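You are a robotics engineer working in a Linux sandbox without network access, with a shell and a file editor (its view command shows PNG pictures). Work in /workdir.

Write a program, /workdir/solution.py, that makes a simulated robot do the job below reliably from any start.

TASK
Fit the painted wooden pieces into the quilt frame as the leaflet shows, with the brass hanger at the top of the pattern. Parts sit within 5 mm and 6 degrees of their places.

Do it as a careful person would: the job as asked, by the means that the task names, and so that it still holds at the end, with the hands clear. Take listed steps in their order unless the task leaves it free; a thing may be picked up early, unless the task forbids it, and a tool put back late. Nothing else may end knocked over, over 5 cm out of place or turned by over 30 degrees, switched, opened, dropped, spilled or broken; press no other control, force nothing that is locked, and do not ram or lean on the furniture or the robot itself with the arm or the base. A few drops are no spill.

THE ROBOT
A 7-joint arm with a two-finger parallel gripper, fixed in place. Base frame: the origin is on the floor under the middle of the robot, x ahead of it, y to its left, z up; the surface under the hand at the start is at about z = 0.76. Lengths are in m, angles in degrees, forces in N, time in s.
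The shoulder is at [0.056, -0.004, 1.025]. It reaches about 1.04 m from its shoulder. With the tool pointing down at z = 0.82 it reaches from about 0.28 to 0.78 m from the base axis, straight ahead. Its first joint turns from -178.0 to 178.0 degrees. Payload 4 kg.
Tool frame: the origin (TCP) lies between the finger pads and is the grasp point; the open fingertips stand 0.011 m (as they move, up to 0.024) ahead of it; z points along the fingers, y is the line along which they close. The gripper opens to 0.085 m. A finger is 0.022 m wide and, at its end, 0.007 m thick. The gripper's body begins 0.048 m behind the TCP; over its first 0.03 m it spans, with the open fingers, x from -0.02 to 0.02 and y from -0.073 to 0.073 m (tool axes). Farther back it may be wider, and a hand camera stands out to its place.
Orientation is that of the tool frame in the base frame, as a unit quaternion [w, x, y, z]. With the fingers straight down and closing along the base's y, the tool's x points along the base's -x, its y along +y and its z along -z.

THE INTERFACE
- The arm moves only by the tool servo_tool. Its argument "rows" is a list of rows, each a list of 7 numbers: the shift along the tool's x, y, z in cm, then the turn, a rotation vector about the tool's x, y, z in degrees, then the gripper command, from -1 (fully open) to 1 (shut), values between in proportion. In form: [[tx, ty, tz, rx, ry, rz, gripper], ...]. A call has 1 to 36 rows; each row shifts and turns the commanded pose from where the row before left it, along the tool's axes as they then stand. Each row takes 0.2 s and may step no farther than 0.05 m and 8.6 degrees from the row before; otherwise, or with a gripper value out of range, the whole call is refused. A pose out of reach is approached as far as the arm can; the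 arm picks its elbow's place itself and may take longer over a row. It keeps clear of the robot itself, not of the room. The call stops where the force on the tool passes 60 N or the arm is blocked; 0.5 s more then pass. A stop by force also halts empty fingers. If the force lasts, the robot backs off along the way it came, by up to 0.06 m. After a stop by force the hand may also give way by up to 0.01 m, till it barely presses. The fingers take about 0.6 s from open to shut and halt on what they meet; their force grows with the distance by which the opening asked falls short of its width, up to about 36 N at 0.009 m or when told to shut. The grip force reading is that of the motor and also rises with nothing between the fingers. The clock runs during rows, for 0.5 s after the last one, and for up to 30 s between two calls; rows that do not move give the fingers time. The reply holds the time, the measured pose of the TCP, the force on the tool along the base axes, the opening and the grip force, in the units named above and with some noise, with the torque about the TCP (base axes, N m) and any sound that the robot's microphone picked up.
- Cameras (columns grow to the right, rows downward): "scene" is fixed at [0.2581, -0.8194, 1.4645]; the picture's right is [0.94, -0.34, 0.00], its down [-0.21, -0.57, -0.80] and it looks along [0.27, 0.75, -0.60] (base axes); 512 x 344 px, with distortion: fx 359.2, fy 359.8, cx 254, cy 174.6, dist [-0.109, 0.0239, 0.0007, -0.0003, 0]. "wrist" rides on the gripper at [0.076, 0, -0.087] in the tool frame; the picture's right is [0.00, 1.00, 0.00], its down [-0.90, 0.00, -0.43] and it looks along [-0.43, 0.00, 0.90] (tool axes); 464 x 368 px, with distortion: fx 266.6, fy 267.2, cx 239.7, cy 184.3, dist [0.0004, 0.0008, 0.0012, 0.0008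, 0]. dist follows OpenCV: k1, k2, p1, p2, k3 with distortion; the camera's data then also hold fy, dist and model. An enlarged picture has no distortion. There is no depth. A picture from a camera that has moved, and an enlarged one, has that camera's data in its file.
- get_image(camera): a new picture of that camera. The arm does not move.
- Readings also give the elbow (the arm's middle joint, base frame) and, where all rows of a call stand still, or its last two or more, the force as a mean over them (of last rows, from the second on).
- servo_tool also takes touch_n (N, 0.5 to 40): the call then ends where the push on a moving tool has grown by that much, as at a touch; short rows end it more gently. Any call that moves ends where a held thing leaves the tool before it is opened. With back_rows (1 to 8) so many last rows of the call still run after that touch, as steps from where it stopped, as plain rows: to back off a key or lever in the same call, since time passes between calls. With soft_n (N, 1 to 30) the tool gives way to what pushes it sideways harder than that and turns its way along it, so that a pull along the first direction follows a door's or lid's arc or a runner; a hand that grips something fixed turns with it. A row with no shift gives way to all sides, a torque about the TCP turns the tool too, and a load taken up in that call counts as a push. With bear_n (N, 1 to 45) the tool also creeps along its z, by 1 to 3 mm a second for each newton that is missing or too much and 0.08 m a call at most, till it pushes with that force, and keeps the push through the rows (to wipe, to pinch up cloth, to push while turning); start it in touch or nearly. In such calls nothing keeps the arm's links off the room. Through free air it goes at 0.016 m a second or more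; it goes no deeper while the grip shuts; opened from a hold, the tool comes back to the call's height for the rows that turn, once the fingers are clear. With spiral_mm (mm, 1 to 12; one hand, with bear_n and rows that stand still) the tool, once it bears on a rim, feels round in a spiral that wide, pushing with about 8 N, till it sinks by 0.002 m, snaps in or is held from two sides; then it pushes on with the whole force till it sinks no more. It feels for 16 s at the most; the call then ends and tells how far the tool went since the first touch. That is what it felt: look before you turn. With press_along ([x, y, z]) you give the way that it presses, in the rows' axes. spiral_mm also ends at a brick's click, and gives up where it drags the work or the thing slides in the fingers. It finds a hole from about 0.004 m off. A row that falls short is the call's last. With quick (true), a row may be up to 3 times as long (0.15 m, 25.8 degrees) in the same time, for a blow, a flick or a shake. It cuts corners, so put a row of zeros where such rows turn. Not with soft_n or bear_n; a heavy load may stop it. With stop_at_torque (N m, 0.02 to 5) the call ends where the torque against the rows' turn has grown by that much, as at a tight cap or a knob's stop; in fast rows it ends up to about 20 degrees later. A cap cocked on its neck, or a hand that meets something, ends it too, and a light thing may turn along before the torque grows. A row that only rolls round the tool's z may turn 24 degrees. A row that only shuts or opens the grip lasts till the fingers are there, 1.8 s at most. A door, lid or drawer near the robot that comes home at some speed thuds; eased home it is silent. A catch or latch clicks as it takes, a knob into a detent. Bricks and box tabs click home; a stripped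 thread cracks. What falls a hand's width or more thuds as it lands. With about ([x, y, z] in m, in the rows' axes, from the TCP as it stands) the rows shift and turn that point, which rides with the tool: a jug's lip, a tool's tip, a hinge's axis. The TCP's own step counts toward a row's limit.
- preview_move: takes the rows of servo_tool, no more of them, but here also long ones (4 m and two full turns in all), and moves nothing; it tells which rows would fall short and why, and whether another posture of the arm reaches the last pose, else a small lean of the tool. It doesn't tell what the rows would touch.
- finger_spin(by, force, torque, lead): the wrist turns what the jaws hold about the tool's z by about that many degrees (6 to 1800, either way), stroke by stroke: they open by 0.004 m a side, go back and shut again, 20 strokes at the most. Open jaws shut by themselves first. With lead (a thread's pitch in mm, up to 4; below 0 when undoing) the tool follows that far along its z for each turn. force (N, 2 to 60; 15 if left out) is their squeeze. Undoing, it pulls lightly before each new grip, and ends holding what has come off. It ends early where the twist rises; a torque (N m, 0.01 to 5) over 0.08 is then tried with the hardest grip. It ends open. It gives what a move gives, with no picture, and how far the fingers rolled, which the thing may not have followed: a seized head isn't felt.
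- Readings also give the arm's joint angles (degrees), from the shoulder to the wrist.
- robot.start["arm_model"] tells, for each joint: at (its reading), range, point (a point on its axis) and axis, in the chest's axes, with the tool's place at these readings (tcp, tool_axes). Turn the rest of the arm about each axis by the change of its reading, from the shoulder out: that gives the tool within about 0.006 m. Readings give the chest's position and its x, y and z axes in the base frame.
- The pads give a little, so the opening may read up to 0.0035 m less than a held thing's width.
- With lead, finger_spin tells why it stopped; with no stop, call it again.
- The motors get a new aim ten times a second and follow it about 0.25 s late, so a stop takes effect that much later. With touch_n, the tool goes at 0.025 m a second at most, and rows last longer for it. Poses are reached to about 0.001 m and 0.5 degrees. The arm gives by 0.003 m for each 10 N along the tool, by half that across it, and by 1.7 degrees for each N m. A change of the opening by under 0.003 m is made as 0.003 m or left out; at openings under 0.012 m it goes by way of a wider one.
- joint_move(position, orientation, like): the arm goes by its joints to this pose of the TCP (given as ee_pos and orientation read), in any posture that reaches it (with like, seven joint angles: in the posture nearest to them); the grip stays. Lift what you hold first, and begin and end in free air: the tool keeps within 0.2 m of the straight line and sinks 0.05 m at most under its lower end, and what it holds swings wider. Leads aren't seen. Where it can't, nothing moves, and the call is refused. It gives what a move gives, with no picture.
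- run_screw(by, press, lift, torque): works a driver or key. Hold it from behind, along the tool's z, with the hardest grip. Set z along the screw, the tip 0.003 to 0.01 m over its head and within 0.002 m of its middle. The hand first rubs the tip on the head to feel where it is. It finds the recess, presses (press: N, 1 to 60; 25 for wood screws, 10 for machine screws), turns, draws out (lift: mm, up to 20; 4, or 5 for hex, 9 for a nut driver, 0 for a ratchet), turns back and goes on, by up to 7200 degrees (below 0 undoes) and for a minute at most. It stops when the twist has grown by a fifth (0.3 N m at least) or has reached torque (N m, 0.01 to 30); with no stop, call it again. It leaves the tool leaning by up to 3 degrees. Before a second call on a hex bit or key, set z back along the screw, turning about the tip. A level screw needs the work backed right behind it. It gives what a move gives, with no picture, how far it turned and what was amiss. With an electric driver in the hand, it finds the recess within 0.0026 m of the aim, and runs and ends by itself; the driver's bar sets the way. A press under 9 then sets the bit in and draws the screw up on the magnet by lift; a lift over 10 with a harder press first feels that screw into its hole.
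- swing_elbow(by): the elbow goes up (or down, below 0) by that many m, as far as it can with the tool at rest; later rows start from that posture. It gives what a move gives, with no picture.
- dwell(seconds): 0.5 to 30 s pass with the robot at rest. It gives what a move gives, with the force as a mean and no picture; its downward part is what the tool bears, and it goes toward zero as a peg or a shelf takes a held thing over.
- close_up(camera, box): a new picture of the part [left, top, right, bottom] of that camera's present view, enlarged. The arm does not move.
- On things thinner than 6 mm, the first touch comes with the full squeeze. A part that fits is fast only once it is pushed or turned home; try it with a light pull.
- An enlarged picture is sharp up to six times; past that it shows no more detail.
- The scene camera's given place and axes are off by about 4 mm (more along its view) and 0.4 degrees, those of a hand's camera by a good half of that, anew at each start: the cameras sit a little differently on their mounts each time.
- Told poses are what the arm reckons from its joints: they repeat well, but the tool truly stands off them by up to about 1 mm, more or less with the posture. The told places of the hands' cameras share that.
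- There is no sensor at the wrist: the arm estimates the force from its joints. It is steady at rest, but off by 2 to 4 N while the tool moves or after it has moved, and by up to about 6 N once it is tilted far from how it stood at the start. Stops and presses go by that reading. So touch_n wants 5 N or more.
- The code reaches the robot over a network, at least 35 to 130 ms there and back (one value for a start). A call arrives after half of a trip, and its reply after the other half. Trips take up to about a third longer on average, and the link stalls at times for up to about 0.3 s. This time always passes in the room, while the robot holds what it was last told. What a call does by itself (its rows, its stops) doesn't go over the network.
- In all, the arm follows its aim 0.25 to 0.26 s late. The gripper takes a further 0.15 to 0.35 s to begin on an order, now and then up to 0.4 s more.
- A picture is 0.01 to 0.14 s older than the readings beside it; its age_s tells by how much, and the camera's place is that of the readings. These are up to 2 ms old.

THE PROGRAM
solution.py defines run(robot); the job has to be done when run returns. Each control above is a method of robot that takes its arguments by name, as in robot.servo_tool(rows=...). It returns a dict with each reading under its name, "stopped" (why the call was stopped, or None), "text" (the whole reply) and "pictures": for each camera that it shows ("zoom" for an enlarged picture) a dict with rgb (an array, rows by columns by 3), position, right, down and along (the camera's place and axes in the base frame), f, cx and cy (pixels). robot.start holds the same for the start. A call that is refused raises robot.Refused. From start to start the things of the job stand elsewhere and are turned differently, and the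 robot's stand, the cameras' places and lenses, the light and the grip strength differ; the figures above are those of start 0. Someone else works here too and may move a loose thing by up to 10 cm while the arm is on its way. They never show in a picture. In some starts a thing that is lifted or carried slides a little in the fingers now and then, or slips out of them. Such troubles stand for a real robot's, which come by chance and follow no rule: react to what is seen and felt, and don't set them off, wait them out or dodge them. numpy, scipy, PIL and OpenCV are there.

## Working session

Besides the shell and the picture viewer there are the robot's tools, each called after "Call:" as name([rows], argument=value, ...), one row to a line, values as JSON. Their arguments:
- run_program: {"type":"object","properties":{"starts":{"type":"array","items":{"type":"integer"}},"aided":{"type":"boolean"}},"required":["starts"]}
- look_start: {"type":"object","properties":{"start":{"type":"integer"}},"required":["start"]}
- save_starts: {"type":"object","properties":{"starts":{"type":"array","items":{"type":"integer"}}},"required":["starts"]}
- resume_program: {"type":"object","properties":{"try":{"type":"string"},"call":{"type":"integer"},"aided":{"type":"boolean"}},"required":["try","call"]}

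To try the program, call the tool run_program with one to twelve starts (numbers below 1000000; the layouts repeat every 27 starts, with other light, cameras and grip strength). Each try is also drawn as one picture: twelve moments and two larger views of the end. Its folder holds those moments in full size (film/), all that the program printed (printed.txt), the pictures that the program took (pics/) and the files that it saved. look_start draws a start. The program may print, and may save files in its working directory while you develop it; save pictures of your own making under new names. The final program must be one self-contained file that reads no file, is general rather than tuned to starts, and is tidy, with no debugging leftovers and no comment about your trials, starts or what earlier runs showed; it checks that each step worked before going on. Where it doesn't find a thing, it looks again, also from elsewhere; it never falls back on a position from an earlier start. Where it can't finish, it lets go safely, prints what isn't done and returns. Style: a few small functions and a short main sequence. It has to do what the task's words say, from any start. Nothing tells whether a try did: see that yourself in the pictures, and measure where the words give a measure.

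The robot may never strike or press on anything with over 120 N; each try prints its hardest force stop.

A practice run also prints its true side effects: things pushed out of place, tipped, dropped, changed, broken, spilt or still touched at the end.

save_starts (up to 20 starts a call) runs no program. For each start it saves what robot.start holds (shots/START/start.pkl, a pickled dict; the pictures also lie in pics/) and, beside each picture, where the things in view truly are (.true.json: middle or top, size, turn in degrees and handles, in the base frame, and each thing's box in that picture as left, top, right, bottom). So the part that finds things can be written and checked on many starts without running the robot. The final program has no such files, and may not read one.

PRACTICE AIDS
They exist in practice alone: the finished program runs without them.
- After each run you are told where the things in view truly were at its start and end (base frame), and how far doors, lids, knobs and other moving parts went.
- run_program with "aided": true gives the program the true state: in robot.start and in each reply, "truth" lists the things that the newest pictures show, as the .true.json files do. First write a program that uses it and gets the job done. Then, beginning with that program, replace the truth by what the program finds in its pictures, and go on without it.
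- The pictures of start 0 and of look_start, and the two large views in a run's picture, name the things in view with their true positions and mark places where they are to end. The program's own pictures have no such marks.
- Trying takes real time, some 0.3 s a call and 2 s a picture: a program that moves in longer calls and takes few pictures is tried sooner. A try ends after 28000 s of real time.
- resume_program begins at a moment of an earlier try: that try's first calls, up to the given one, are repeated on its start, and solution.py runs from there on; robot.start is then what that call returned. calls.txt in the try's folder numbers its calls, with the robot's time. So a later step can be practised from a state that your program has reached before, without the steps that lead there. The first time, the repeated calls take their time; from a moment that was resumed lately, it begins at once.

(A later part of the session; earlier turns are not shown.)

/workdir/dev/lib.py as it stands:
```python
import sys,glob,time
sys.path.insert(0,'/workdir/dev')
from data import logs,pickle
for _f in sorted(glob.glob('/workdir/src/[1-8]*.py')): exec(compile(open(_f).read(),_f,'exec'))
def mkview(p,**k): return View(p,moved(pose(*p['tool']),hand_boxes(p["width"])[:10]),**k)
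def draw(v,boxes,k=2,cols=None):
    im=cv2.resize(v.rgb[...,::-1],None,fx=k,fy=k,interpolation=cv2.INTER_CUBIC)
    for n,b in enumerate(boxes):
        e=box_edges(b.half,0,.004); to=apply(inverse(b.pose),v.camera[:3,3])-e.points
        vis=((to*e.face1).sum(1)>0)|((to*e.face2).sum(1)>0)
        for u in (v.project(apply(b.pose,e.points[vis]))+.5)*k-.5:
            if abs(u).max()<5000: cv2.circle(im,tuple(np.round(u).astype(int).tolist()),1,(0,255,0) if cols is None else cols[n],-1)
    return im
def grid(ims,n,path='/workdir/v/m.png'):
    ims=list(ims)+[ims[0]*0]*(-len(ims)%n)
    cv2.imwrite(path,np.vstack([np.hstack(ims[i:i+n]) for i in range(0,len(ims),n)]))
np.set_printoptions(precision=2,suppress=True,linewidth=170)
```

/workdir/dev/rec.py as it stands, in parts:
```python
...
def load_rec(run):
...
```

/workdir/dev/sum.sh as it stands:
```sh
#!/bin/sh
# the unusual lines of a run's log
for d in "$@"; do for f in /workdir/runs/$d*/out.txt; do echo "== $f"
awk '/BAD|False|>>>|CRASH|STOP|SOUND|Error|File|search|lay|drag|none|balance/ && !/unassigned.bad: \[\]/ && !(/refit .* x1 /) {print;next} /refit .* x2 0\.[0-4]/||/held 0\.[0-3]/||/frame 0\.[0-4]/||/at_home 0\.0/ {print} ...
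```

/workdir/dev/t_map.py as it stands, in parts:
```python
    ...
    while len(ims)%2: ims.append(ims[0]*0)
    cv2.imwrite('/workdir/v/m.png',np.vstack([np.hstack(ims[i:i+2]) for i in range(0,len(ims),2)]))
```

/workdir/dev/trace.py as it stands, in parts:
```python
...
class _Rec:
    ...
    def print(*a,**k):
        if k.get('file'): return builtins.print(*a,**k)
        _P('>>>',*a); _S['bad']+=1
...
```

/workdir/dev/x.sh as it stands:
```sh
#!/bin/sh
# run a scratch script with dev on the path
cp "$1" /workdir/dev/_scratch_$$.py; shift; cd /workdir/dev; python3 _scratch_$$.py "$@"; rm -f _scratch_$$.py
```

Call:
run_program(starts=[5,2,20,23,13,3,6,11], aided=true)

```text
start 5: the program ran to its end; ended at 895 s after 614 calls; force stops 0; side effects: none; picture: runs/019_start5/film.png
truly, at the start (base frame, m): red center block middle [0.831, -0.384, 0.773], turned 101.0 degrees; short yellow strip middle [0.801, 0.38, 0.787], turned 179.0 degrees; long yellow strip middle [0.703, -0.325, 0.787], turned -92.0 degrees; short teal strip middle [0.527, 0.426, 0.775], turned 22.0 degrees; long teal strip middle [0.595, -0.37, 0.787], turned 155.0 degrees; short orange strip middle [0.533, -0.169, 0.782], turned -92.0 degrees; long orange strip middle [0.622, -0.162, 0.782], turned -53.0 degrees; short blue strip middle [0.444, -0.228, 0.777], turned 141.0 degrees; long blue strip middle [0.706, -0.198, 0.782], turned -92.0 degrees; short cream strip middle [0.572, -0.295, 0.779], turned 6.0 degrees; long cream strip middle [0.618, 0.369, 0.779], turned 174.0 degrees; short brown strip middle [0.76, -0.209, 0.779], turned -92.0 degrees; long brown strip middle [0.617, 0.323, 0.779], turned -2.0 degrees; grey project board middle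 [0.643, 0.002, 0.766], turned -92.0 degrees
truly, at the end (base frame, m): red center block middle [0.64, 0.173, 0.809], turned -92.0 degrees; short yellow strip middle [0.667, 0.173, 0.804], turned -2.0 degrees; long yellow strip middle [0.651, 0.145, 0.804], turned -2.0 degrees; short teal strip middle [0.612, 0.162, 0.804], turned 89.0 degrees; long teal strip middle [0.64, 0.2, 0.804], turned 179.0 degrees; short orange strip middle [0.692, 0.17, 0.799], turned 88.0 degrees; long orange strip middle [0.651, 0.119, 0.799], turned -2.0 degrees; short blue strip middle [0.586, 0.162, 0.799], turned -92.0 degrees; long blue strip middle [0.641, 0.225, 0.799], turned -2.0 degrees; short cream strip middle [0.718, 0.17, 0.796], turned 88.0 degrees; long cream strip middle [0.65, 0.094, 0.796], turned 178.0 degrees; short brown strip middle [0.561, 0.162, 0.796], turned 88.0 degrees; long brown strip middle [0.642, 0.251, 0.796], turned -2.0 degrees; quilt frame middle [0.657, 0.172, 0.783], turned -92.0 degrees; grey project board middle [0.643, 0.002, 0.766], turned -92.0 degrees; leaflet middle [0.918, 0.109, 0.893], turned -91.0 degrees
truly, parts that move: coin tube rack slides from 0 (shut) to 40 (open) mm: -0 at the start, -0 to -0 on the way, -0 at the end; coin sorter crank turns from 0 (shut) to 360 (open) degrees: -0 at the start, -0 to -0 on the way, -0 at the end; top right desk drawer slides from 0 (shut) to 297 (open) mm: 0 at the start, 0 to 0 on the way, 0 at the end; stapler arm turns from 0 (shut) to 12 (open) degrees: -0 at the start, -0 to -0 on the way, -0 at the end

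start 2: the program ran to its end; ended at 884 s after 494 calls; force stops 0; side effects: none; picture: runs/019_start2/film.png
truly, at the start (base frame, m): red center block middle [0.688, -0.17, 0.792], turned -22.0 degrees; short yellow strip middle [0.741, 0.578, 0.773], turned -170.0 degrees; long yellow strip middle [0.641, -0.265, 0.773], turned -16.0 degrees; short teal strip middle [0.499, 0.589, 0.775], turned 93.0 degrees; long teal strip middle [0.536, -0.228, 0.787], turned 85.0 degrees; short orange strip middle [0.486, -0.059, 0.782], turned 8.0 degrees; long orange strip middle [0.552, -0.031, 0.782], turned -90.0 degrees; short blue strip middle [0.471, -0.128, 0.782], turned 157.0 degrees; long blue strip middle [0.668, -0.043, 0.782], turned -90.0 degrees; short cream strip middle [0.606, -0.123, 0.779], turned 77.0 degrees; long cream strip middle [0.644, 0.526, 0.779], turned 0.0 degrees; short brown strip middle [0.722, -0.053, 0.779], turned -90.0 degrees; long brown strip middle [0.569, 0.476, 0.779], turned 0.0 degrees; expired member card middle [0.563, -0.379, 0.76], turned -85.0 degrees; blunt pencil middle [0.468, -0.44, 0.764], turned -91.0 degrees; blunt pencil middle [0.49, -0.44, 0.764], turned -90.0 degrees
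truly, at the end (base frame, m): red center block middle [0.687, -0.17, 0.792], turned -22.0 degrees; short yellow strip middle [0.741, 0.578, 0.773], turned -170.0 degrees; long yellow strip middle [0.641, -0.265, 0.773], turned -16.0 degrees; short teal strip middle [0.499, 0.589, 0.775], turned 93.0 degrees; long teal strip middle [0.536, -0.228, 0.787], turned 85.0 degrees; short orange strip middle [0.486, -0.058, 0.782], turned 7.0 degrees; long orange strip middle [0.552, -0.031, 0.782], turned -90.0 degrees; short blue strip middle [0.471, -0.128, 0.782], turned 157.0 degrees; long blue strip middle [0.668, -0.043, 0.782], turned -90.0 degrees; short cream strip middle [0.606, -0.123, 0.779], turned 77.0 degrees; long cream strip middle [0.606, 0.189, 0.779], turned 0.0 degrees; short brown strip middle [0.515, 0.314, 0.796], turned 90.0 degrees; long brown strip middle [0.594, 0.404, 0.796], turned 0.0 degrees; quilt frame middle [0.611, 0.326, 0.783], turned -90.0 degrees; grey project board middle [0.601, 0.155, 0.766], turned -90.0 degrees; leaflet middle [0.88, 0.287, 0.893], turned -88.0 degrees
truly, parts that move: coin tube rack slides from 0 (shut) to 40 (open) mm: -0 at the start, -0 to -0 on the way, -0 at the end; stapler arm turns from 0 (shut) to 12 (open) degrees: -0 at the start, -0 to -0 on the way, -0 at the end; coin sorter crank turns from 0 (shut) to 360 (open) degrees: -0 at the start, -0 to -0 on the way, -0 at the end

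start 20: the program ran to its end; ended at 761 s after 446 calls; force stops 0; side effects: none; picture: runs/019_start20/film.png
truly, at the start (base frame, m): red center block middle [0.82, -0.275, 0.773], turned -10.0 degrees; short yellow strip middle [0.672, 0.438, 0.787], turned 5.0 degrees; long yellow strip middle [0.693, -0.208, 0.787], turned -85.0 degrees; short teal strip middle [0.388, 0.484, 0.775], turned 23.0 degrees; long teal strip middle [0.583, -0.2, 0.787], turned -97.0 degrees; short orange strip middle [0.506, -0.073, 0.782], turned -85.0 degrees; long orange strip middle [0.603, -0.032, 0.782], turned -123.0 degrees; short blue strip middle [0.42, -0.19, 0.77], turned 55.0 degrees; long blue strip middle [0.681, -0.081, 0.782], turned -85.0 degrees; short cream strip middle [0.637, -0.187, 0.779], turned 100.0 degrees; long cream strip middle [0.551, 0.525, 0.767], turned -175.0 degrees; short brown strip middle [0.736, -0.086, 0.779], turned -85.0 degrees; long brown strip middle [0.532, 0.425, 0.779], turned 5.0 degrees
truly, at the end (base frame, m): short yellow strip middle [0.672, 0.438, 0.787], turned 5.0 degrees; short teal strip middle [0.388, 0.484, 0.775], turned 23.0 degrees; short orange strip middle [0.506, -0.073, 0.782], turned -85.0 degrees; long orange strip middle [0.603, -0.032, 0.782], turned -123.0 degrees; long blue strip middle [0.681, -0.081, 0.782], turned -85.0 degrees; long cream strip middle [0.606, 0.235, 0.799], turned -162.0 degrees; short brown strip middle [0.495, 0.259, 0.796], turned 95.0 degrees; long brown strip middle [0.564, 0.356, 0.796], turned 5.0 degrees; folded booklet middle [0.492, 0.738, 0.761], turned 10.0 degrees; teal t-shirt middle [0.264, 0.827, 0.791], its own corners (two of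 the hem, then the upper outer ends) [[0.233, 0.812, 0.769], [0.26, 0.808, 0.761], [0.33, 0.746, 0.761], [0.228, 0.924, 0.762]], the middle of its top edge [0.306, 0.847, 0.762], 21% lying open; folded booklet middle [0.467, 0.906, 0.761], turned -1.0 degrees; adding machine switch middle [0.653, 0.866, 0.801], slid to 0.0 (shut 0.0, open 0.016); adding machine plus key middle [0.685, 0.858, 0.796], slid to -0.0 (shut 0.0, open 0.003); adding machine 3 key middle [0.682, 0.896, 0.796], slid to -0.0 (shut 0.0, open 0.003); adding machine minus key middle [0.716, 0.861, 0.796], slid to -0.0 (shut 0.0, open 0.003); booklet stapler middle [0.785, 0.664, 0.791], turned -85.0 degrees
truly, parts that move: coin tube rack slides from 0 (shut) to 40 (open) mm: -0 at the start, -0 to -0 on the way, -0 at the end; coin sorter crank turns from 0 (shut) to 360 (open) degrees: -0 at the start, -0 to -0 on the way, -0 at the end; adding machine switch slides from 0 (shut) to 16 (open) mm: 0 at the start, 0 to 0 on the way, 0 at the end; adding machine plus key slides from 0 (shut) to 3 (open) mm: -0 at the start, -0 to -0 on the way, -0 at the end; adding machine 3 key slides from 0 (shut) to 3 (open) mm: -0 at the start, -0 to -0 on the way, -0 at the end; adding machine minus key slides from 0 (shut) to 3 (open) mm: -0 at the start, -0 to -0 on the way, -0 at the end

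start 23: the program ran to its end; ended at 817 s after 561 calls; force stops 0; side effects: none; picture: runs/019_start23/film.png
truly, at the start (base frame, m): red center block middle [0.778, -0.449, 0.773], turned -113.0 degrees; short yellow strip middle [0.768, 0.239, 0.787], turned -7.0 degrees; long yellow strip middle [0.688, -0.477, 0.783], turned 62.0 degrees; short teal strip middle [0.488, 0.297, 0.775], turned 15.0 degrees; long teal strip middle [0.403, -0.374, 0.773], turned -97.0 degrees; short orange strip middle [0.419, -0.225, 0.777], turned -26.0 degrees; long orange strip middle [0.557, -0.248, 0.782], turned -97.0 degrees; short blue strip middle [0.487, -0.354, 0.782], turned -97.0 degrees; long blue strip middle [0.66, -0.338, 0.782], turned -85.0 degrees; short cream strip middle [0.607, -0.322, 0.779], turned -97.0 degrees; long cream strip middle [0.709, 0.297, 0.779], turned -7.0 degrees; short brown strip middle [0.724, -0.288, 0.779], turned -97.0 degrees; long brown strip middle [0.629, 0.254, 0.779], turned -7.0 degrees
truly, at the end (base frame, m): red center block middle [0.639, 0.102, 0.809], turned 173.0 degrees; short yellow strip middle [0.665, 0.1, 0.804], turned 83.0 degrees; long yellow strip middle [0.646, 0.074, 0.804], turned 173.0 degrees; short teal strip middle [0.609, 0.094, 0.804], turned 83.0 degrees; long teal strip middle [0.64, 0.13, 0.804], turned 173.0 degrees; short orange strip middle [0.69, 0.096, 0.799], turned 83.0 degrees; long orange strip middle [0.643, 0.049, 0.799], turned -7.0 degrees; short blue strip middle [0.584, 0.096, 0.799], turned 83.0 degrees; long blue strip middle [0.643, 0.155, 0.799], turned -7.0 degrees; short cream strip middle [0.715, 0.093, 0.796], turned 83.0 degrees;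 long cream strip middle [0.641, 0.023, 0.796], turned -7.0 degrees; short brown strip middle [0.558, 0.098, 0.796], turned 83.0 degrees; long brown strip middle [0.646, 0.181, 0.796], turned -7.0 degrees; quilt frame middle [0.654, 0.101, 0.783], turned -97.0 degrees; grey project board middle [0.626, -0.067, 0.766], turned -97.0 degrees; leaflet middle [0.906, 0.013, 0.893], turned -94.0 degrees
truly, parts that move: coin tube rack slides from 0 (shut) to 40 (open) mm: -0 at the start, -0 to -0 on the way, -0 at the end; coin sorter crank turns from 0 (shut) to 360 (open) degrees: -0 at the start, -0 to -0 on the way, -0 at the end; stapler arm turns from 0 (shut) to 12 (open) degrees: -0 at the start, -0 to -0 on the way, -0 at the end

start 13: the program ran to its end; ended at 1067 s after 699 calls; force stops 0; side effects: none; picture: runs/019_start13/film.png
truly, at the start (base frame, m): red center block middle [0.791, -0.322, 0.773], turned -96.0 degrees; short yellow strip middle [0.764, 0.51, 0.773], turned -174.0 degrees; long yellow strip middle [0.549, -0.268, 0.787], turned -44.0 degrees; short teal strip middle [0.438, 0.348, 0.781], turned -36.0 degrees; long teal strip middle [0.424, -0.268, 0.773], turned 116.0 degrees; short orange strip middle [0.468, -0.101, 0.782], turned 39.0 degrees; long orange strip middle [0.563, -0.101, 0.782], turned -91.0 degrees; short blue strip middle [0.51, -0.188, 0.782], turned -3.0 degrees; long blue strip middle [0.688, -0.07, 0.782], turned -88.0 degrees; short cream strip middle [0.633, -0.085, 0.779], turned -78.0 degrees; long cream strip middle [0.657, 0.457, 0.779], turned -1.0 degrees; short brown strip middle [0.732, -0.123, 0.779], turned -91.0 degrees; long brown strip middle [0.581, 0.406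, 0.779], turned -1.0 degrees; quilt frame middle [0.623, 0.256, 0.783], turned -91.0 degrees; grey project board middle [0.612, 0.086, 0.766], turned -91.0 degrees
truly, at the end (base frame, m): red center block middle [0.79, -0.322, 0.773], turned 179.0 degrees; short yellow strip middle [0.633, 0.256, 0.804], turned 90.0 degrees; long yellow strip middle [0.617, 0.229, 0.804], turned -1.0 degrees; short teal strip middle [0.578, 0.244, 0.804], turned 89.0 degrees; long teal strip middle [0.606, 0.283, 0.804], turned 180.0 degrees; short orange strip middle [0.658, 0.255, 0.799], turned 89.0 degrees; long orange strip middle [0.617, 0.203, 0.799], turned -1.0 degrees; short blue strip middle [0.553, 0.245, 0.799], turned 89.0 degrees; long blue strip middle [0.605, 0.309, 0.799], turned -1.0 degrees; short cream strip middle [0.684, 0.255, 0.796], turned 89.0 degrees; long cream strip middle [0.618, 0.178, 0.796], turned -1.0 degrees; short brown strip middle [0.527, 0.244, 0.796], turned 89.0 degrees; long brown strip middle [0.606, 0.334, 0.796], turned -1.0 degrees; magazine middle [0.875, -0.436, 0.87], turned 7.0 degrees; junk postcard middle [0.663, -0.439, 0.761], turned -94.0 degrees; coin tube rack middle [0.8, -0.111, 0.804], slid to -0.0 (shut 0.0, open 0.04)
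truly, parts that move: coin tube rack slides from 0 (shut) to 40 (open) mm: -0 at the start, -0 to -0 on the way, -0 at the end; coin sorter crank turns from 0 (shut) to 360 (open) degrees: -0 at the start, -0 to -0 on the way, -0 at the end; stapler arm turns from 0 (shut) to 12 (open) degrees: -0 at the start, -0 to -0 on the way, -0 at the end

start 3: the program ran to its end; ended at 1159 s after 676 calls; force stops 0; side effects: none; picture: runs/019_start3/film.png
truly, at the start (base frame, m): red center block middle [0.388, -0.544, 0.792], turned -86.0 degrees; short yellow strip middle [0.818, -0.285, 0.773], turned 48.0 degrees; long yellow strip middle [0.314, -0.73, 0.787], turned -129.0 degrees; short teal strip middle [0.657, -0.017, 0.775], turned -17.0 degrees; long teal strip middle [0.254, -0.796, 0.773], turned 153.0 degrees; short orange strip middle [0.272, -0.504, 0.782], turned -129.0 degrees; long orange strip middle [0.136, -0.657, 0.782], turned -91.0 degrees; short blue strip middle [0.164, -0.515, 0.77], turned 42.0 degrees; long blue strip middle [0.393, -0.631, 0.782], turned -129.0 degrees; short cream strip middle [0.312, -0.639, 0.779], turned -129.0 degrees; long cream strip middle [0.726, -0.169, 0.779], turned -39.0 degrees; short brown strip middle [0.429, -0.672, 0.779], turned -129.0 degrees; long brown strip middle [0.636, -0.162, 0.779], turned -39.0 degrees; quilt frame middle [0.576, -0.306, 0.783], turned -129.0 degrees; grey project board middle [0.463, -0.434, 0.766], turned -129.0 degrees; leaflet middle [0.731, -0.513, 0.893], turned -129.0 degrees
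truly, at the end (base frame, m): red center block middle [0.563, -0.296, 0.809], turned -38.0 degrees; short yellow strip middle [0.583, -0.312, 0.804], turned 142.0 degrees; long yellow strip middle [0.554, -0.324, 0.804], turned -39.0 degrees; short teal strip middle [0.534, -0.288, 0.804], turned 51.0 degrees; long teal strip middle [0.579, -0.274, 0.804], turned 141.0 degrees; short orange strip middle [0.603, -0.329, 0.799], turned 51.0 degrees; long orange strip middle [0.54, -0.345, 0.799], turned -39.0 degrees; short blue strip middle [0.513, -0.272, 0.799], turned -129.0 degrees; long blue strip middle [0.595, -0.254, 0.799], turned -39.0 degrees; short cream strip middle [0.623, -0.345, 0.796], turned 51.0 degrees; long cream strip middle [0.524, -0.365, 0.796], turned -39.0 degrees; short brown strip middle [0.493, -0.256, 0.796], turned 51.0 degrees; long brown strip middle [0.611, -0.234, 0.796], turned -39.0 degrees; quilt frame middle [0.576, -0.306, 0.783], turned -129.0 degrees; grey project board middle [0.463, -0.434, 0.766], turned -129.0 degrees; leaflet middle [0.732, -0.516, 0.893], turned -129.0 degrees
truly, parts that move: coin tube rack slides from 0 (shut) to 40 (open) mm: -0 at the start, -0 to -0 on the way, -0 at the end; stapler arm turns from 0 (shut) to 12 (open) degrees: -0 at the start, -0 to -0 on the way, -0 at the end; coin sorter crank turns from 0 (shut) to 360 (open) degrees: -0 at the start, -0 to -0 on the way, -0 at the end

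start 6: the program ran to its end; ended at 1112 s after 734 calls; force stops 0; side effects: none; picture: runs/019_start6/film.png
truly, at the start (base frame, m): red center block middle [0.79, -0.348, 0.773], turned 111.0 degrees; short yellow strip middle [0.768, 0.425, 0.773], turned 10.0 degrees; long yellow strip middle [0.648, -0.16, 0.787], turned -34.0 degrees; short teal strip middle [0.441, 0.447, 0.783], turned 139.0 degrees; long teal strip middle [0.606, -0.252, 0.787], turned -84.0 degrees; short orange strip middle [0.454, -0.251, 0.77], turned -42.0 degrees; long orange strip middle [0.552, -0.16, 0.782], turned 9.0 degrees; short blue strip middle [0.547, -0.245, 0.782], turned -84.0 degrees; long blue strip middle [0.709, -0.124, 0.782], turned -84.0 degrees; short cream strip middle [0.661, -0.306, 0.779], turned 103.0 degrees; long cream strip middle [0.62, 0.439, 0.779], turned 6.0 degrees; short brown strip middle [0.776, -0.168, 0.779], turned -85.0 degrees; long brown strip middle [0.551, 0.38, 0.779], turned 6.0 degrees; quilt frame middle [0.61, 0.235, 0.783], turned -84.0 degrees; grey project board middle [0.619, 0.065, 0.766], turned -84.0 degrees
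truly, at the end (base frame, m): red center block middle [0.594, 0.234, 0.809], turned -84.0 degrees; short yellow strip middle [0.62, 0.237, 0.804], turned 6.0 degrees; long yellow strip middle [0.607, 0.208, 0.804], turned 6.0 degrees; short teal strip middle [0.567, 0.219, 0.804], turned -84.0 degrees; long teal strip middle [0.589, 0.26, 0.804], turned 6.0 degrees; short orange strip middle [0.646, 0.238, 0.799], turned -84.0 degrees; long orange strip middle [0.611, 0.182, 0.799], turned 6.0 degrees; short blue strip middle [0.542, 0.216, 0.799], turned 96.0 degrees; long blue strip middle [0.588, 0.286, 0.799], turned 6.0 degrees; short cream strip middle [0.671, 0.242, 0.796], turned -84.0 degrees; long cream strip middle [0.614, 0.157, 0.796], turned 6.0 degrees; short brown strip middle [0.516, 0.212, 0.796], turned 96.0 degrees; long brown strip middle [0.584, 0.311, 0.796], turned 6.0 degrees; quilt frame middle [0.61, 0.235, 0.783], turned -84.0 degrees; grey project board middle [0.619, 0.065, 0.766], turned -84.0 degrees; leaflet middle [0.866, 0.198, 0.893], turned -84.0 degrees
truly, parts that move: coin tube rack slides from 0 (shut) to 40 (open) mm: -0 at the start, -0 to -0 on the way, -0 at the end; stapler arm turns from 0 (shut) to 12 (open) degrees: -0 at the start, -0 to -0 on the way, -0 at the end; coin sorter crank turns from 0 (shut) to 360 (open) degrees: -0 at the start, -0 to -0 on the way, -0 at the end; top right desk drawer slides from 0 (shut) to 297 (open) mm: 0 at the start, 0 to 0 on the way, 0 at the end

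start 11: the program ran to its end; ended at 913 s after 601 calls; force stops 0; side effects: none; picture: runs/019_start11/film.png
truly, at the start (base frame, m): red center block middle [0.505, -0.278, 0.792], turned 17.0 degrees; short yellow strip middle [0.762, 0.406, 0.787], turned -5.0 degrees; long yellow strip middle [0.753, -0.298, 0.785], turned -6.0 degrees; short teal strip middle [0.477, 0.479, 0.773], turned -133.0 degrees; long teal strip middle [0.735, -0.231, 0.787], turned -13.0 degrees; short orange strip middle [0.431, -0.062, 0.773], turned 92.0 degrees; long orange strip middle [0.564, -0.085, 0.782], turned -95.0 degrees; short blue strip middle [0.402, -0.19, 0.77], turned 77.0 degrees; long blue strip middle [0.678, -0.107, 0.782], turned -95.0 degrees; short cream strip middle [0.61, -0.22, 0.779], turned -178.0 degrees; long cream strip middle [0.702, 0.463, 0.779], turned -5.0 degrees; short brown strip middle [0.731, -0.121, 0.779], turned -95.0 degrees; long brown strip middle [0.623, 0.418, 0.779], turned -5.0 degrees; grey project board middle [0.628, 0.097, 0.766], turned -95.0 degrees; quilt frame middle [0.652, 0.265, 0.783], turned -95.0 degrees
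truly, at the end (base frame, m): red center block middle [0.636, 0.268, 0.809], turned 85.0 degrees; short yellow strip middle [0.663, 0.265, 0.804], turned 85.0 degrees; long yellow strip middle [0.646, 0.239, 0.804], turned -5.0 degrees; short teal strip middle [0.607, 0.258, 0.804], turned 85.0 degrees; long teal strip middle [0.637, 0.294, 0.804], turned -5.0 degrees; short orange strip middle [0.688, 0.261, 0.799], turned -95.0 degrees; long orange strip middle [0.643, 0.213, 0.799], turned -5.0 degrees; short blue strip middle [0.582, 0.26, 0.799], turned -95.0 degrees; long blue strip middle [0.64, 0.32, 0.799], turned -5.0 degrees; short cream strip middle [0.714, 0.259, 0.796], turned -95.0 degrees; long cream strip middle [0.642, 0.188, 0.796], turned -5.0 degrees; short brown strip middle [0.556, 0.261, 0.796], turned 85.0 degrees; long brown strip middle [0.642, 0.345, 0.796], turned -5.0 degrees; quilt frame middle [0.652, 0.266, 0.783], turned -95.0 degrees; grey project board middle [0.628, 0.097, 0.766], turned -95.0 degrees; leaflet middle [0.916, 0.188, 0.893], turned -98.0 degrees
truly, parts that move: coin tube rack slides from 0 (shut) to 40 (open) mm: -0 at the start, -0 to -0 on the way, -0 at the end; coin sorter crank turns from 0 (shut) to 360 (open) degrees: -0 at the start, -0 to -0 on the way, -0 at the end; stapler arm turns from 0 (shut) to 12 (open) degrees: -0 at the start, -0 to -0 on the way, -0 at the end
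```

```bash
cd /workdir; N=40 W=150 dev/sum.sh 019_start2/ 019_start20
```

```text
== /workdir/runs/019_start2/*/out.txt
== /workdir/runs/019_start20/out.txt
[ 18   29s]   balance [0.949, 1.007, 1.045] 
[ 26   44s]   search red center block 0.41 0.40 0.23 err[-1.9 -0.2 -0.1] yaw-32.7 tilt 90.0/90 
[ 61  105s] PLAN short brown strip: lay w26 lean42 mis0 tw78 -> lean42 left0 (2.1s)
[117  196s]   refit short cream strip x2 0.42 err[-98.5 710.6 -12.3] yaw84.5 tilt 0.4/0 BAD misfit 99.0 
[117  196s] PLAN long cream strip: lay w26 lean8 mis0 tw-45 -> lean8 left0 
[126  211s]    STOP stopped in row 4: the held thing left the tool; the commanded pose is now t [0.7, 1.9, -1.5] 0.0
[126  211s] >>> long cream strip: it has slipped out of the fingers
[132  219s]   refit long cream strip x2 0.90 err[ -2.5  -1.2 -12. ] yaw-7.4 tilt 0.0/0 BAD misfit 99.0 
[132  219s]   refit short cream strip x2 0.45 err[-100.4  711.4  -12. ] yaw77.8 tilt 0.0/0 BAD misfit 99.0 
[132  219s] PLAN long cream strip: lay w26 lean8 mis0 tw-52 -> lean8 left0 
[137  228s]   approach corr [-0.  -0.1 -0. ] err[ -2.5  -1.3 -12. ] yaw-7.3 tilt 0.0/0 BAD j [53, 65, 10, 39, -2, 72, -51] 
[165  270s]    STOP stopped in row 7: the held thing left the tool; the commanded pose is now t [1.2, 2.3, 0.1] 0.0
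[165  270s] >>> long cream strip: it has slipped out of the fingers
[183  294s]   balance [0.949, 1.006, 1.045] 
[191  310s]   search long cream strip 0.38 0.30 0.30 err[  32.4 -435.7  -19.9] yaw81.9 tilt 0.4/2 BAD 
[191  310s]   search red center block 0.38 0.37 0.31 err[-2.4 -0.7 -0.2] yaw-29.9 tilt 90.0/90 
[196  328s]   refit long cream strip x2 0.12 err[-129.   441.6  -32. ] yaw-8.5 tilt 0.0/2 BAD misfit 99.0 
[196  328s]   search long cream strip 0.23 0.20 0.18 err[ 16.8 258.8 -14.2] yaw-12.6 tilt 90.0/2 BAD 
[200  334s]   refit long cream strip x2 0.13 err[ 24.3 252.8 -20. ] yaw-13.0 tilt 0.0/2 BAD misfit 99.0 
[200  334s]   search long cream strip 0.27 0.24 0.12 err[-70.9 450.3 -32. ] yaw-7.7 tilt 0.0/2 BAD 
[208  344s]   refit long cream strip x2 0.14 err[-73.6 450.8 -32. ] yaw-7.5 tilt 0.0/2 BAD misfit 99.0 
[208  344s]   search long cream strip 0.13 0.12 0.12 err[-178.1  607.4  -26.2] yaw-18.7 tilt 90.0/2 BAD 
[214  354s]   refit long cream strip x2 0.00 err[  32.5 -435.4  -20. ] yaw81.8 tilt 0.0/2 BAD misfit 99.0 
[214  354s]   search long cream strip 0.09 0.00 0.00 err[  57.4 -427.3  -20. ] yaw81.3 tilt 0.0/2 BAD 
[218  363s]   refit long cream strip x2 0.12 err[-128.8  441.3  -32. ] yaw-8.4 tilt 0.0/2 BAD misfit 99.0 
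[218  363s]   search long cream strip 0.24 0.19 0.12 err[-87.5 500.6 -32. ] yaw-8.1 tilt 0.0/2 BAD 
[225  371s]   refit long cream strip x2 0.09 err[-86.6 500.6 -32. ] yaw-8.7 tilt 0.0/2 BAD misfit 99.0 
[225  371s]   search long cream strip 0.20 0.20 0.17 err[-164.7  613.6  -32. ] yaw-18.5 tilt 0.0/2 BAD 
[234  382s]   refit long cream strip x2 0.15 err[-166.8  613.9  -32. ] yaw-18.9 tilt 0.0/2 BAD misfit 99.0 
[234  382s]   search long cream strip 0.37 0.23 0.17 err[ 40.5 650.  -26.2] yaw77.0 tilt 90.0/2 BAD 
[251  408s]   balance [0.951, 1.007, 1.042] 
[259  424s]   search long cream strip 0.43 0.23 0.19 err[  32.  -433.9  -20. ] yaw81.9 tilt 0.0/2 BAD 
[259  424s]   search red center block 0.30 0.24 0.16 err[-268.3 -159.8   -0.2] yaw38.3 tilt 90.0/90 BAD 
[263  440s]   refit long cream strip x2 0.12 err[-129.2  441.1  -32. ] yaw-7.9 tilt 0.0/2 BAD misfit 99.0 
[263  440s]   search long cream strip 0.26 0.22 0.22 err[-39.2 253.8 -14.2] yaw-12.5 tilt 90.0/2 BAD 
[267  445s]   refit long cream strip x2 0.11 err[-39.3 246.9 -20. ] yaw-12.6 tilt 0.0/2 BAD misfit 99.0 
[267  445s]   search long cream strip 0.26 0.17 0.13 err[143.  182.  -17.3] yaw73.1 tilt 64.7/2 BAD 
[271  450s]   refit long cream strip x2 0.03 err[140.3 174.  -21.2] yaw79.8 tilt 69.3/2 BAD misfit 99.0 
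[271  450s]   search long cream strip 0.24 0.05 0.05 err[ 29.  242.1 -20. ] yaw-12.7 tilt 0.0/2 BAD 
[275  457s]   refit long cream strip x2 0.00 err[  32.5 -435.   -20. ] yaw81.9 tilt 0.0/2 BAD misfit 99.0 awk: fatal: cannot open file `/workdir/runs/019_start2/*/out.txt' for reading: No such file or directory
```

```bash
cd /workdir && sed -i 's#/workdir/runs/$d\*/out.txt#/workdir/runs/$d/out.txt#' dev/sum.sh && grep -n -B12 -A3 "165  270s\]    STOP" runs/019_start20/out.txt | cut -c1-170; N=24 W=150 dev/sum.sh 019_start2
```

```text
33-[117  196s]   refit short cream strip x2 0.42 err[-98.5 710.6 -12.3] yaw84.5 tilt 0.4/0 BAD misfit 99.0 
34-[117  196s] PLAN long cream strip: lay w26 lean8 mis0 tw-45 -> lean8 left0 
35-[122  205s]   approach corr [ 0.   0.1 -0. ] err[ 0.5 -0.3 -0. ] yaw-0.3 tilt 0.0/0 j [52, 64, 8, 40, -2, 70, -44] 
36-[126  211s]    STOP stopped in row 4: the held thing left the tool; the commanded pose is now t [0.7, 1.9, -1.5] 0.0
37-[126  211s] >>> long cream strip: it has slipped out of the fingers
38-[132  219s]   refit long cream strip x2 0.90 err[ -2.5  -1.2 -12. ] yaw-7.4 tilt 0.0/0 BAD misfit 99.0 
39-[132  219s]   refit short cream strip x2 0.45 err[-100.4  711.4  -12. ] yaw77.8 tilt 0.0/0 BAD misfit 99.0 
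40-[132  219s] PLAN long cream strip: lay w26 lean8 mis0 tw-52 -> lean8 left0 
41-[137  228s]   approach corr [-0.  -0.1 -0. ] err[ -2.5  -1.3 -12. ] yaw-7.3 tilt 0.0/0 BAD j [53, 65, 10, 39, -2, 72, -51] 
42-[155  255s]   refit long cream strip x2 0.64 err[ 0.  -0.1  0. ] yaw0.4 tilt 0.0/0 misfit 99.0 
43-[155  255s] PLAN long cream strip: seat w26 lean0 mis0 tw2 
44-[160  261s]   approach corr [ 0.1 -0.1 -0. ] err[ 0.1 -0.1  0. ] yaw0.5 tilt 0.0/0 j [12, 43, 4, 84, -3, 53, 5] 
45:[165  270s]    STOP stopped in row 7: the held thing left the tool; the commanded pose is now t [1.2, 2.3, 0.1] 0.0
46-[165  270s] >>> long cream strip: it has slipped out of the fingers
47-[183  294s]   balance [0.949, 1.006, 1.045] 
48-[183  294s]   frame 0.76 moved [-0.3  0.4] -0.16 
== /workdir/runs/019_start2/out.txt
[ 19   29s]   balance [0.962, 1.012, 1.026] 
[ 61  100s] PLAN short brown strip: lay w26 lean42 mis0 tw70 -> lean42 left0 (2.2s)
[116  184s]   refit short cream strip x2 0.41 err[ 25.3 649.2   0. ] yaw-77.3 tilt 0.0/0 BAD misfit 99.0 
[116  184s] PLAN long cream strip: lay w26 lean16 mis0 tw-47 -> lean16 left0 
[129  208s]    STOP stopped in row 8: the force on the tool changed by as much as was asked; th [0.7, -0.8, 0.7] 0.0256
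[150  236s]    STOP stopped in row 4: the held thing left the tool; the commanded pose is now t [0.7, 1.2, -0.9] 0.0
[150  236s] >>> long cream strip: it has slipped out of the fingers
[156  243s]   refit long cream strip x2 0.01 err[15.8 60.8 22.9] yaw1.0 tilt 39.3/0 BAD misfit 24.5 
[156  243s]   search long cream strip 0.55 0.20 0.15 err[-0.  -0.3 -0. ] yaw0.1 tilt 0.3/0 
[160  248s] PLAN long cream strip: drag w0 lean0 mis0 tw0 by [-42.6 -14.6   0. ] (6.6s)
[167  265s]    STOP stopped in row 11: the force on the tool changed by as much as was asked; t [-0.3, 0.3, -0.9] 0.0
[177  278s]   refit long cream strip x2 0.21 err[-41.8  -1.2   0. ] yaw0.3 tilt 0.0/0 BAD misfit 75.7 
[177  278s]   search long cream strip 0.79 0.18 0.13 err[ 0.  -0.7  0. ] yaw0.1 tilt 0.0/0 
[181  282s] PLAN long cream strip: drag w0 lean0 mis0 tw-15 by [-42.6 -14.6   0. ] (6.9s)
[188  300s]    STOP stopped in row 11: the force on the tool changed by as much as was asked; t [0.7, 0.4, 0.7] 0.0
[198  314s]   refit long cream strip x2 0.07 err[-30.9 -24.1   5.9] yaw0.1 tilt 90.0/0 BAD misfit 99.0 
[198  314s]   search long cream strip 0.71 0.19 0.13 err[ 0.2 -1.   0. ] yaw0.1 tilt 0.0/0 
[202  318s] PLAN long cream strip: drag w0 lean0 mis0 tw15 by [-42.6 -14.6   0. ] (7.2s)
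[209  336s]    STOP stopped in row 10: the force on the tool changed by as much as was asked; t [-0.6, -0.1, 0.1] 0.0
[219  349s]   refit long cream strip x2 0.12 err[-33.1  -3.7   5.9] yaw0.2 tilt 90.0/0 BAD misfit 89.0 
[219  349s]   search long cream strip 0.75 0.18 0.08 err[ 0.1 -1.1  0. ] yaw0.0 tilt 0.0/0 
[223  354s] PLAN long cream strip: drag w0 lean0 mis0 tw-30 by [-42.6 -14.6   0. ] (6.5s)
[230  372s]    STOP stopped in row 12: the force on the tool changed by as much as was asked; t [0.5, 0.6, -0.1] 0.0
[240  386s]   refit long cream strip x2 0.20 err[-41.4  -1.6   0. ] yaw-0.1 tilt 0.0/0 BAD misfit 75.2 
```

```bash
cd /workdir && cat dev/rec.py; sed -n '160,170p' runs/019_start20/calls.txt | cut -c1-200
```

```text
from lib import *
def load_rec(run):
    f=glob.glob(f'/workdir/runs/{run}*/rec.pkl')[0]; start,rec=pickle.load(open(f,'rb'))
    truth={t['name']:t for t in start.get('truth') or []}; last=start; out={}
    for i,(n,k,q) in enumerate(rec,1):
        if 'ee_pos' in q: last=q
        for t in q.get('truth') or []: truth[t['name']]=t
        if n=='get_image':
            w,x,y,z=last['orientation']; tool=pose(last['ee_pos'],Rotation.from_quat([x,y,z,w]).as_matrix())
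            out[i]=(q['pictures']['wrist'],tool,last['gripper_width'],dict(truth))
    return start,rec,out
def view_of(item,mount=np.eye(4),balance=np.ones(3)):
    p,tool,w,_=item; p={**p,'rgb':cv2.imdecode(p['rgb'],1)}
    return View(p,moved(tool,hand_boxes(w)[:10]),mount,balance)
PIECES={r[0]:r for r in LEAFLET}
def true_pose(p,t,ground=None):
    tilt=min(t['tilt'],180-t['tilt']); c=np.array(t['centre']); best=None
    for ax in 'xy':
      for s in (1,-1):
        for dy in (0,90) if p.half[0]<.015 else (0,):
            P=pose(c,turn('z',t['yaw']+dy)@turn(ax,s*tilt)); b=Box(P,p.half)
            e=abs(underside(b)-t['foot_top_z'][0])+(max(0,-gaps([b],ground).min()) if ground else 0)
            if best is None or e<best[0]-1e-6: best=(e,P)
    return best[1]
def show(v,p,P,k=4,pad=25,**m):
    e=box_edges(p.half); h,n,pts,slope,off,clear,w=match_edges(v,e,P[None],2,colour=p.colour,**m)
    u=v.project(corners(Box(P,p.half))); c=(u.min(0)+u.max(0))/2; r=int(np.ptp(u,axis=0).max()/2+pad); k=600/(2*r)
    M=np.array([[k,0,300-k*c[0]],[0,k,300-k*c[1]]]); im=cv2.warpAffine(v.rgb[...,::-1],M,(600,600),flags=cv2.INTER_CUBIC)
    for q,cl,o in zip(v.project(pts),clear,off):
        s=cl*np.exp(-.5*(o/.8)**2); cv2.circle(im,tuple((M@[*q,1]).round().astype(int).tolist()),2,(0,int(255*min(1,2*s)),int(255*min(1,2-2*s))),-1)
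    for l in np.unique(e.line[n]):
        m_=e.line[n]==l; print('   line',l,'w',w[m_].sum().round(1),'clear',clear[m_].mean().round(2),'off',np.median(off[m_]).round(2))
    return im
160 261.3 s servo_tool
161 263.4 s servo_tool
162 265.0 s servo_tool
163 266.7 s servo_tool
164 268.0 s servo_tool
165 269.9 s servo_tool
166 270.9 s servo_tool
167 275.1 s servo_tool
168 277.3 s servo_tool
169 277.4 s get_image
170 279.8 s servo_tool
```

```bash
cd /workdir && cat > dev/t_calls.py <<'E'
from rec import *
start,rec,_=load_rec(sys.argv[1]); a,b=map(int,sys.argv[2:4])
for i in range(a,b+1):
    n,k,q=rec[i-1]; rows=np.array(k.get('rows',[[0]*7]))
    print(i,n,len(rows),(rows[:,:3].sum(0)*10).round(1),'g',round(rows[-1,6],2),k.get('touch_n',''),'->',q.get('ee_pos'),'F',q.get('force'),'w',q.get('gripper_width'),(q.get('stopped') or '')[:30])
E
cd dev; python3 t_calls.py 019_start2/ 164 172; python3 t_calls.py 019_start2/ 186 193; grep -c . ../runs/019_start13/out.txt; sed -n '/PLAN red/,$p' ../runs/019_start13/out.txt | cut -c1-150 | head -40
```

```text
246
[639  946s] PLAN red center block: lay w40 lean43 mis32 tw-57 -> lean42 left90 (9.6s)
[640  958s] >>> red center block: there is no free way for the hand
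[646  968s]    elbow [-14.0, 46.3, 15.0, 78.7, -13.5, 26.4, 38.1] [0.7146, -0.292, 0.8727]
[652  977s]    elbow [-45.2, 52.7, -2.6, 86.0, -78.6, 37.1, 84.9] [0.6822, -0.3291, 0.8418]
[653  977s]   refit red center block x2 0.53 err[-0.8  0.3 -0.2] yaw20.5 tilt 90.0/90 misfit 99.0 
[653  977s] PLAN red center block: lay w40 lean43 mis32 tw-57 -> lean42 left90 (9.5s)
[654  988s] >>> red center block: there is no free way for the hand
[659  996s]    elbow [-8.7, 19.4, 32.2, 92.7, -12.9, 61.2, 12.0] [0.4675, -0.2543, 1.0123]
[675 1014s]   balance [0.983, 1.009, 1.008] 
[675 1014s]   frame 0.80 moved [0.  0.3] 0.06 
[681 1028s]    elbow [34.6, 32.4, 13.7, 79.4, -8.4, 59.1, -79.5] [0.5723, 0.2525, 0.9614]
[682 1028s]   frame 0.80 moved [ 0.  -0.3] -0.07 
[682 1028s]   leaflet [295.2 110.3 120.5] err [ 0.9 -0.6 -0.5] 
[682 1028s]   search red center block 0.26 0.26 0.26 err[-1.3 -0.2 -0.1] yaw20.1 tilt 90.0/90 
[682 1028s]   unassigned/bad: [] 
[689 1042s]    elbow [-47.6, 55.0, -10.2, 70.1, -42.4, 42.8, 47.9] [0.6942, -0.3388, 0.8577]
[690 1042s]   refit red center block x2 0.57 err[-0.8  0.4 -0.2] yaw17.9 tilt 90.0/90 misfit 99.0 
[690 1042s] PLAN red center block: lay w40 lean43 mis32 tw-56 -> lean42 left90 (9.5s)
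[696 1062s]   approach corr [ 0.3  0.2 -0. ] err[-0.6  0.5 -0.2] yaw-36.5 tilt 90.0/90 j [9, 64, 45, 75, -24, 18, -47] 
[699 1067s] >>> red center block: the fingers didn't close on its faces
[699 1067s] CRASH Traceback (most recent call last):
  File "solution.py", line 1627, in run
    try: _run(_Rec(robot))
         ~~~~^^^^^^^^^^^^^
  File "solution.py", line 1542, in run
    went_well = all(put_in(arm, scene, piece) for piece in scene.pieces)
  File "solution.py", line 1542, in <genexpr>
    went_well = all(put_in(arm, scene, piece) for piece in scene.pieces)
                    ~~~~~~^^^^^^^^^^^^^^^^^^^
  File "solution.py", line 1511, in put_in
    recover(arm, scene)
    ~~~~~~~^^^^^^^^^^^^
  File "solution.py", line 1453, in recover
    arm.follow([arm.aim] * 2)
    ~~~~~~~~~~^^^^^^^^^^^^^^^
  File "solution.py", line 841, in follow
    self.reply = self.call("servo_tool", rows=rows, **guard)
                 ~~~~~~~~~^^^^^^^^^^^^^^^^^^^^^^^^^^^^^^^^^^
  File "solution.py", line 789, in call
    return getattr(self.robot, control)(**arguments)Traceback (most recent call last):
  File "/workdir/dev/t_calls.py", line 2, in <module>
    start,rec,_=load_rec(sys.argv[1]); a,b=map(int,sys.argv[2:4])
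                ~~~~~~~~^^^^^^^^^^^^^
  File "/workdir/dev/rec.py", line 3, in load_rec
    f=glob.glob(f'/workdir/runs/{run}*/rec.pkl')[0]; start,rec=pickle.load(open(f,'rb'))
      ~~~~~~~~~~~~~~~~~~~~~~~~~~~~~~~~~~~~~~~~~~^^^
IndexError: list index out of range
Traceback (most recent call last):
  File "/workdir/dev/t_calls.py", line 2, in <module>
    start,rec,_=load_rec(sys.argv[1]); a,b=map(int,sys.argv[2:4])
                ~~~~~~~~^^^^^^^^^^^^^
  File "/workdir/dev/rec.py", line 3, in load_rec
    f=glob.glob(f'/workdir/runs/{run}*/rec.pkl')[0]; start,rec=pickle.load(open(f,'rb'))
      ~~~~~~~~~~~~~~~~~~~~~~~~~~~~~~~~~~~~~~~~~~^^^
IndexError: list index out of range
```

```bash
cd /workdir/dev && sed -i "s#f=glob.glob(f'/workdir/runs/{run}\*/rec.pkl')\[0\]#f=f'/workdir/runs/{run}/rec.pkl'#" rec.py && python3 t_calls.py 019_start2 164 172; python3 t_calls.py 019_start2 186 193; python3 t_calls.py 019_start13 695 699
```

```text
164 get_image 1 [0 0 0] g 0  -> None F None w None 
165 servo_tool 2 [ 0.2 -0.1 13.4] g 1.0  -> [0.6073, 0.1875, 0.8415] F [0.7, 0.1, -1.2] w 0.0 
166 servo_tool 6 [-0.2  0.  27.5] g 1.0 8 -> [0.6073, 0.1878, 0.8139] F [0.4, 0.9, 0.0] w 0.0 
167 servo_tool 12 [ 0. -0. 11.] g 1.0 7 -> [0.6073, 0.1878, 0.81] F [-0.3, 0.3, -0.9] w 0.0 stopped in row 11: the force o
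168 servo_tool 1 [0.  0.  2.5] g 1.0  -> [0.6076, 0.1879, 0.8099] F [-0.4, -0.1, 3.6] w 0.0 
169 servo_tool 16 [-45.    0.    0.1] g 1.0 15 -> [0.567, 0.1732, 0.8098] F [4.1, -0.1, 3.9] w 0.0 
170 servo_tool 3 [-0. -0. -8.] g 1.0 20 -> [0.5646, 0.173, 0.8147] F [-0.1, -0.4, -0.5] w 0.0 
171 servo_tool 4 [  0.   0. -45.] g 1.0  -> [0.5647, 0.1733, 0.8604] F [1.6, 0.3, -1.5] w 0.0 
172 servo_tool 2 [ -0.   -0.  -13.5] g 1.0  -> [0.5648, 0.1729, 0.8741] F [0.6, -0.3, -1.3] w 0.0 
186 servo_tool 2 [ 0.1 -0.3 13.4] g 1.0  -> [0.6063, 0.1873, 0.8409] F [1.4, -0.4, -0.6] w 0.0 
187 servo_tool 6 [ 0.3 -0.  27.2] g 1.0 8 -> [0.6068, 0.1873, 0.8141] F [-0.5, -0.4, 0.4] w 0.0 
188 servo_tool 12 [ 0.  0. 11.] g 1.0 7 -> [0.6066, 0.1874, 0.8101] F [0.7, 0.4, 0.7] w 0.0 stopped in row 11: the force o
189 servo_tool 1 [-0.   0.   2.5] g 1.0  -> [0.6066, 0.1874, 0.81] F [-0.6, -0.2, 4.6] w 0.0 
190 servo_tool 15 [-43.5  11.6  -0.1] g 1.0 15 -> [0.5661, 0.1711, 0.8096] F [3.4, -1.1, 4.0] w 0.0 
191 servo_tool 3 [ 0. -0. -8.] g 1.0 20 -> [0.564, 0.172, 0.8154] F [1.0, 0.1, -0.8] w 0.0 
192 servo_tool 4 [ -0.   0. -45.] g 1.0  -> [0.564, 0.1723, 0.8602] F [0.7, -0.8, -0.4] w 0.0 
193 servo_tool 2 [  0.   -0.1 -13.6] g 1.0  -> [0.5642, 0.1724, 0.8741] F [-0.4, -0.4, -1.7] w 0.0 
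695 get_image 1 [0 0 0] g 0  -> None F None w None 
696 servo_tool 2 [ 0.  -0.9 13.5] g -0.52  -> [0.768, -0.2916, 0.814] F [-0.2, 0.0, -0.8] w 0.0652 
697 servo_tool 7 [ 0.3  0.3 31.5] g -0.52 9 -> [0.781, -0.3094, 0.7908] F [0.1, -1.3, -0.5] w 0.0652 
698 servo_tool 3 [0. 0. 0.] g 1.0  -> [0.7811, -0.3091, 0.7919] F [-0.1, -0.7, -1.1] w 0.0468 
699 servo_tool 3 [0. 0. 0.] g -0.52  -> [0.7811, -0.3091, 0.7919] F [0.0, -0.7, -1.1] w 0.0644 
```

```bash
cd /workdir && cat > /tmp/a.py <<'E'
from rec import *
start,rec,out=load_rec('019_start20')
ks=[k for k in out if 166<k<=191]; print(ks)
ims=[cv2.imdecode(out[k][0]['rgb'],1)[...,::-1].copy() for k in ks]
for k,im in zip(ks,ims): cv2.putText(im,str(k),(5,20),0,.7,(0,0,255),2)
sel=[ims[i] for i in (2,3,4,5,8,9)]
cv2.imwrite('/workdir/v/m.png',np.vstack([np.hstack(sel[:3]),np.hstack(sel[3:])]))
print(out[ks[-1]][3]['long cream strip'])
E
dev/x.sh /tmp/a.py
```

```text
[169, 171, 173, 175, 177, 179, 181, 183, 186, 188, 191]
{'name': 'long cream strip', 'centre': [0.606, 0.235, 0.799], 'size': [0.156, 0.026, 0.014], 'yaw': -162.0, 'tilt': 178, 'foot_top_z': [0.789, 0.81]}
```

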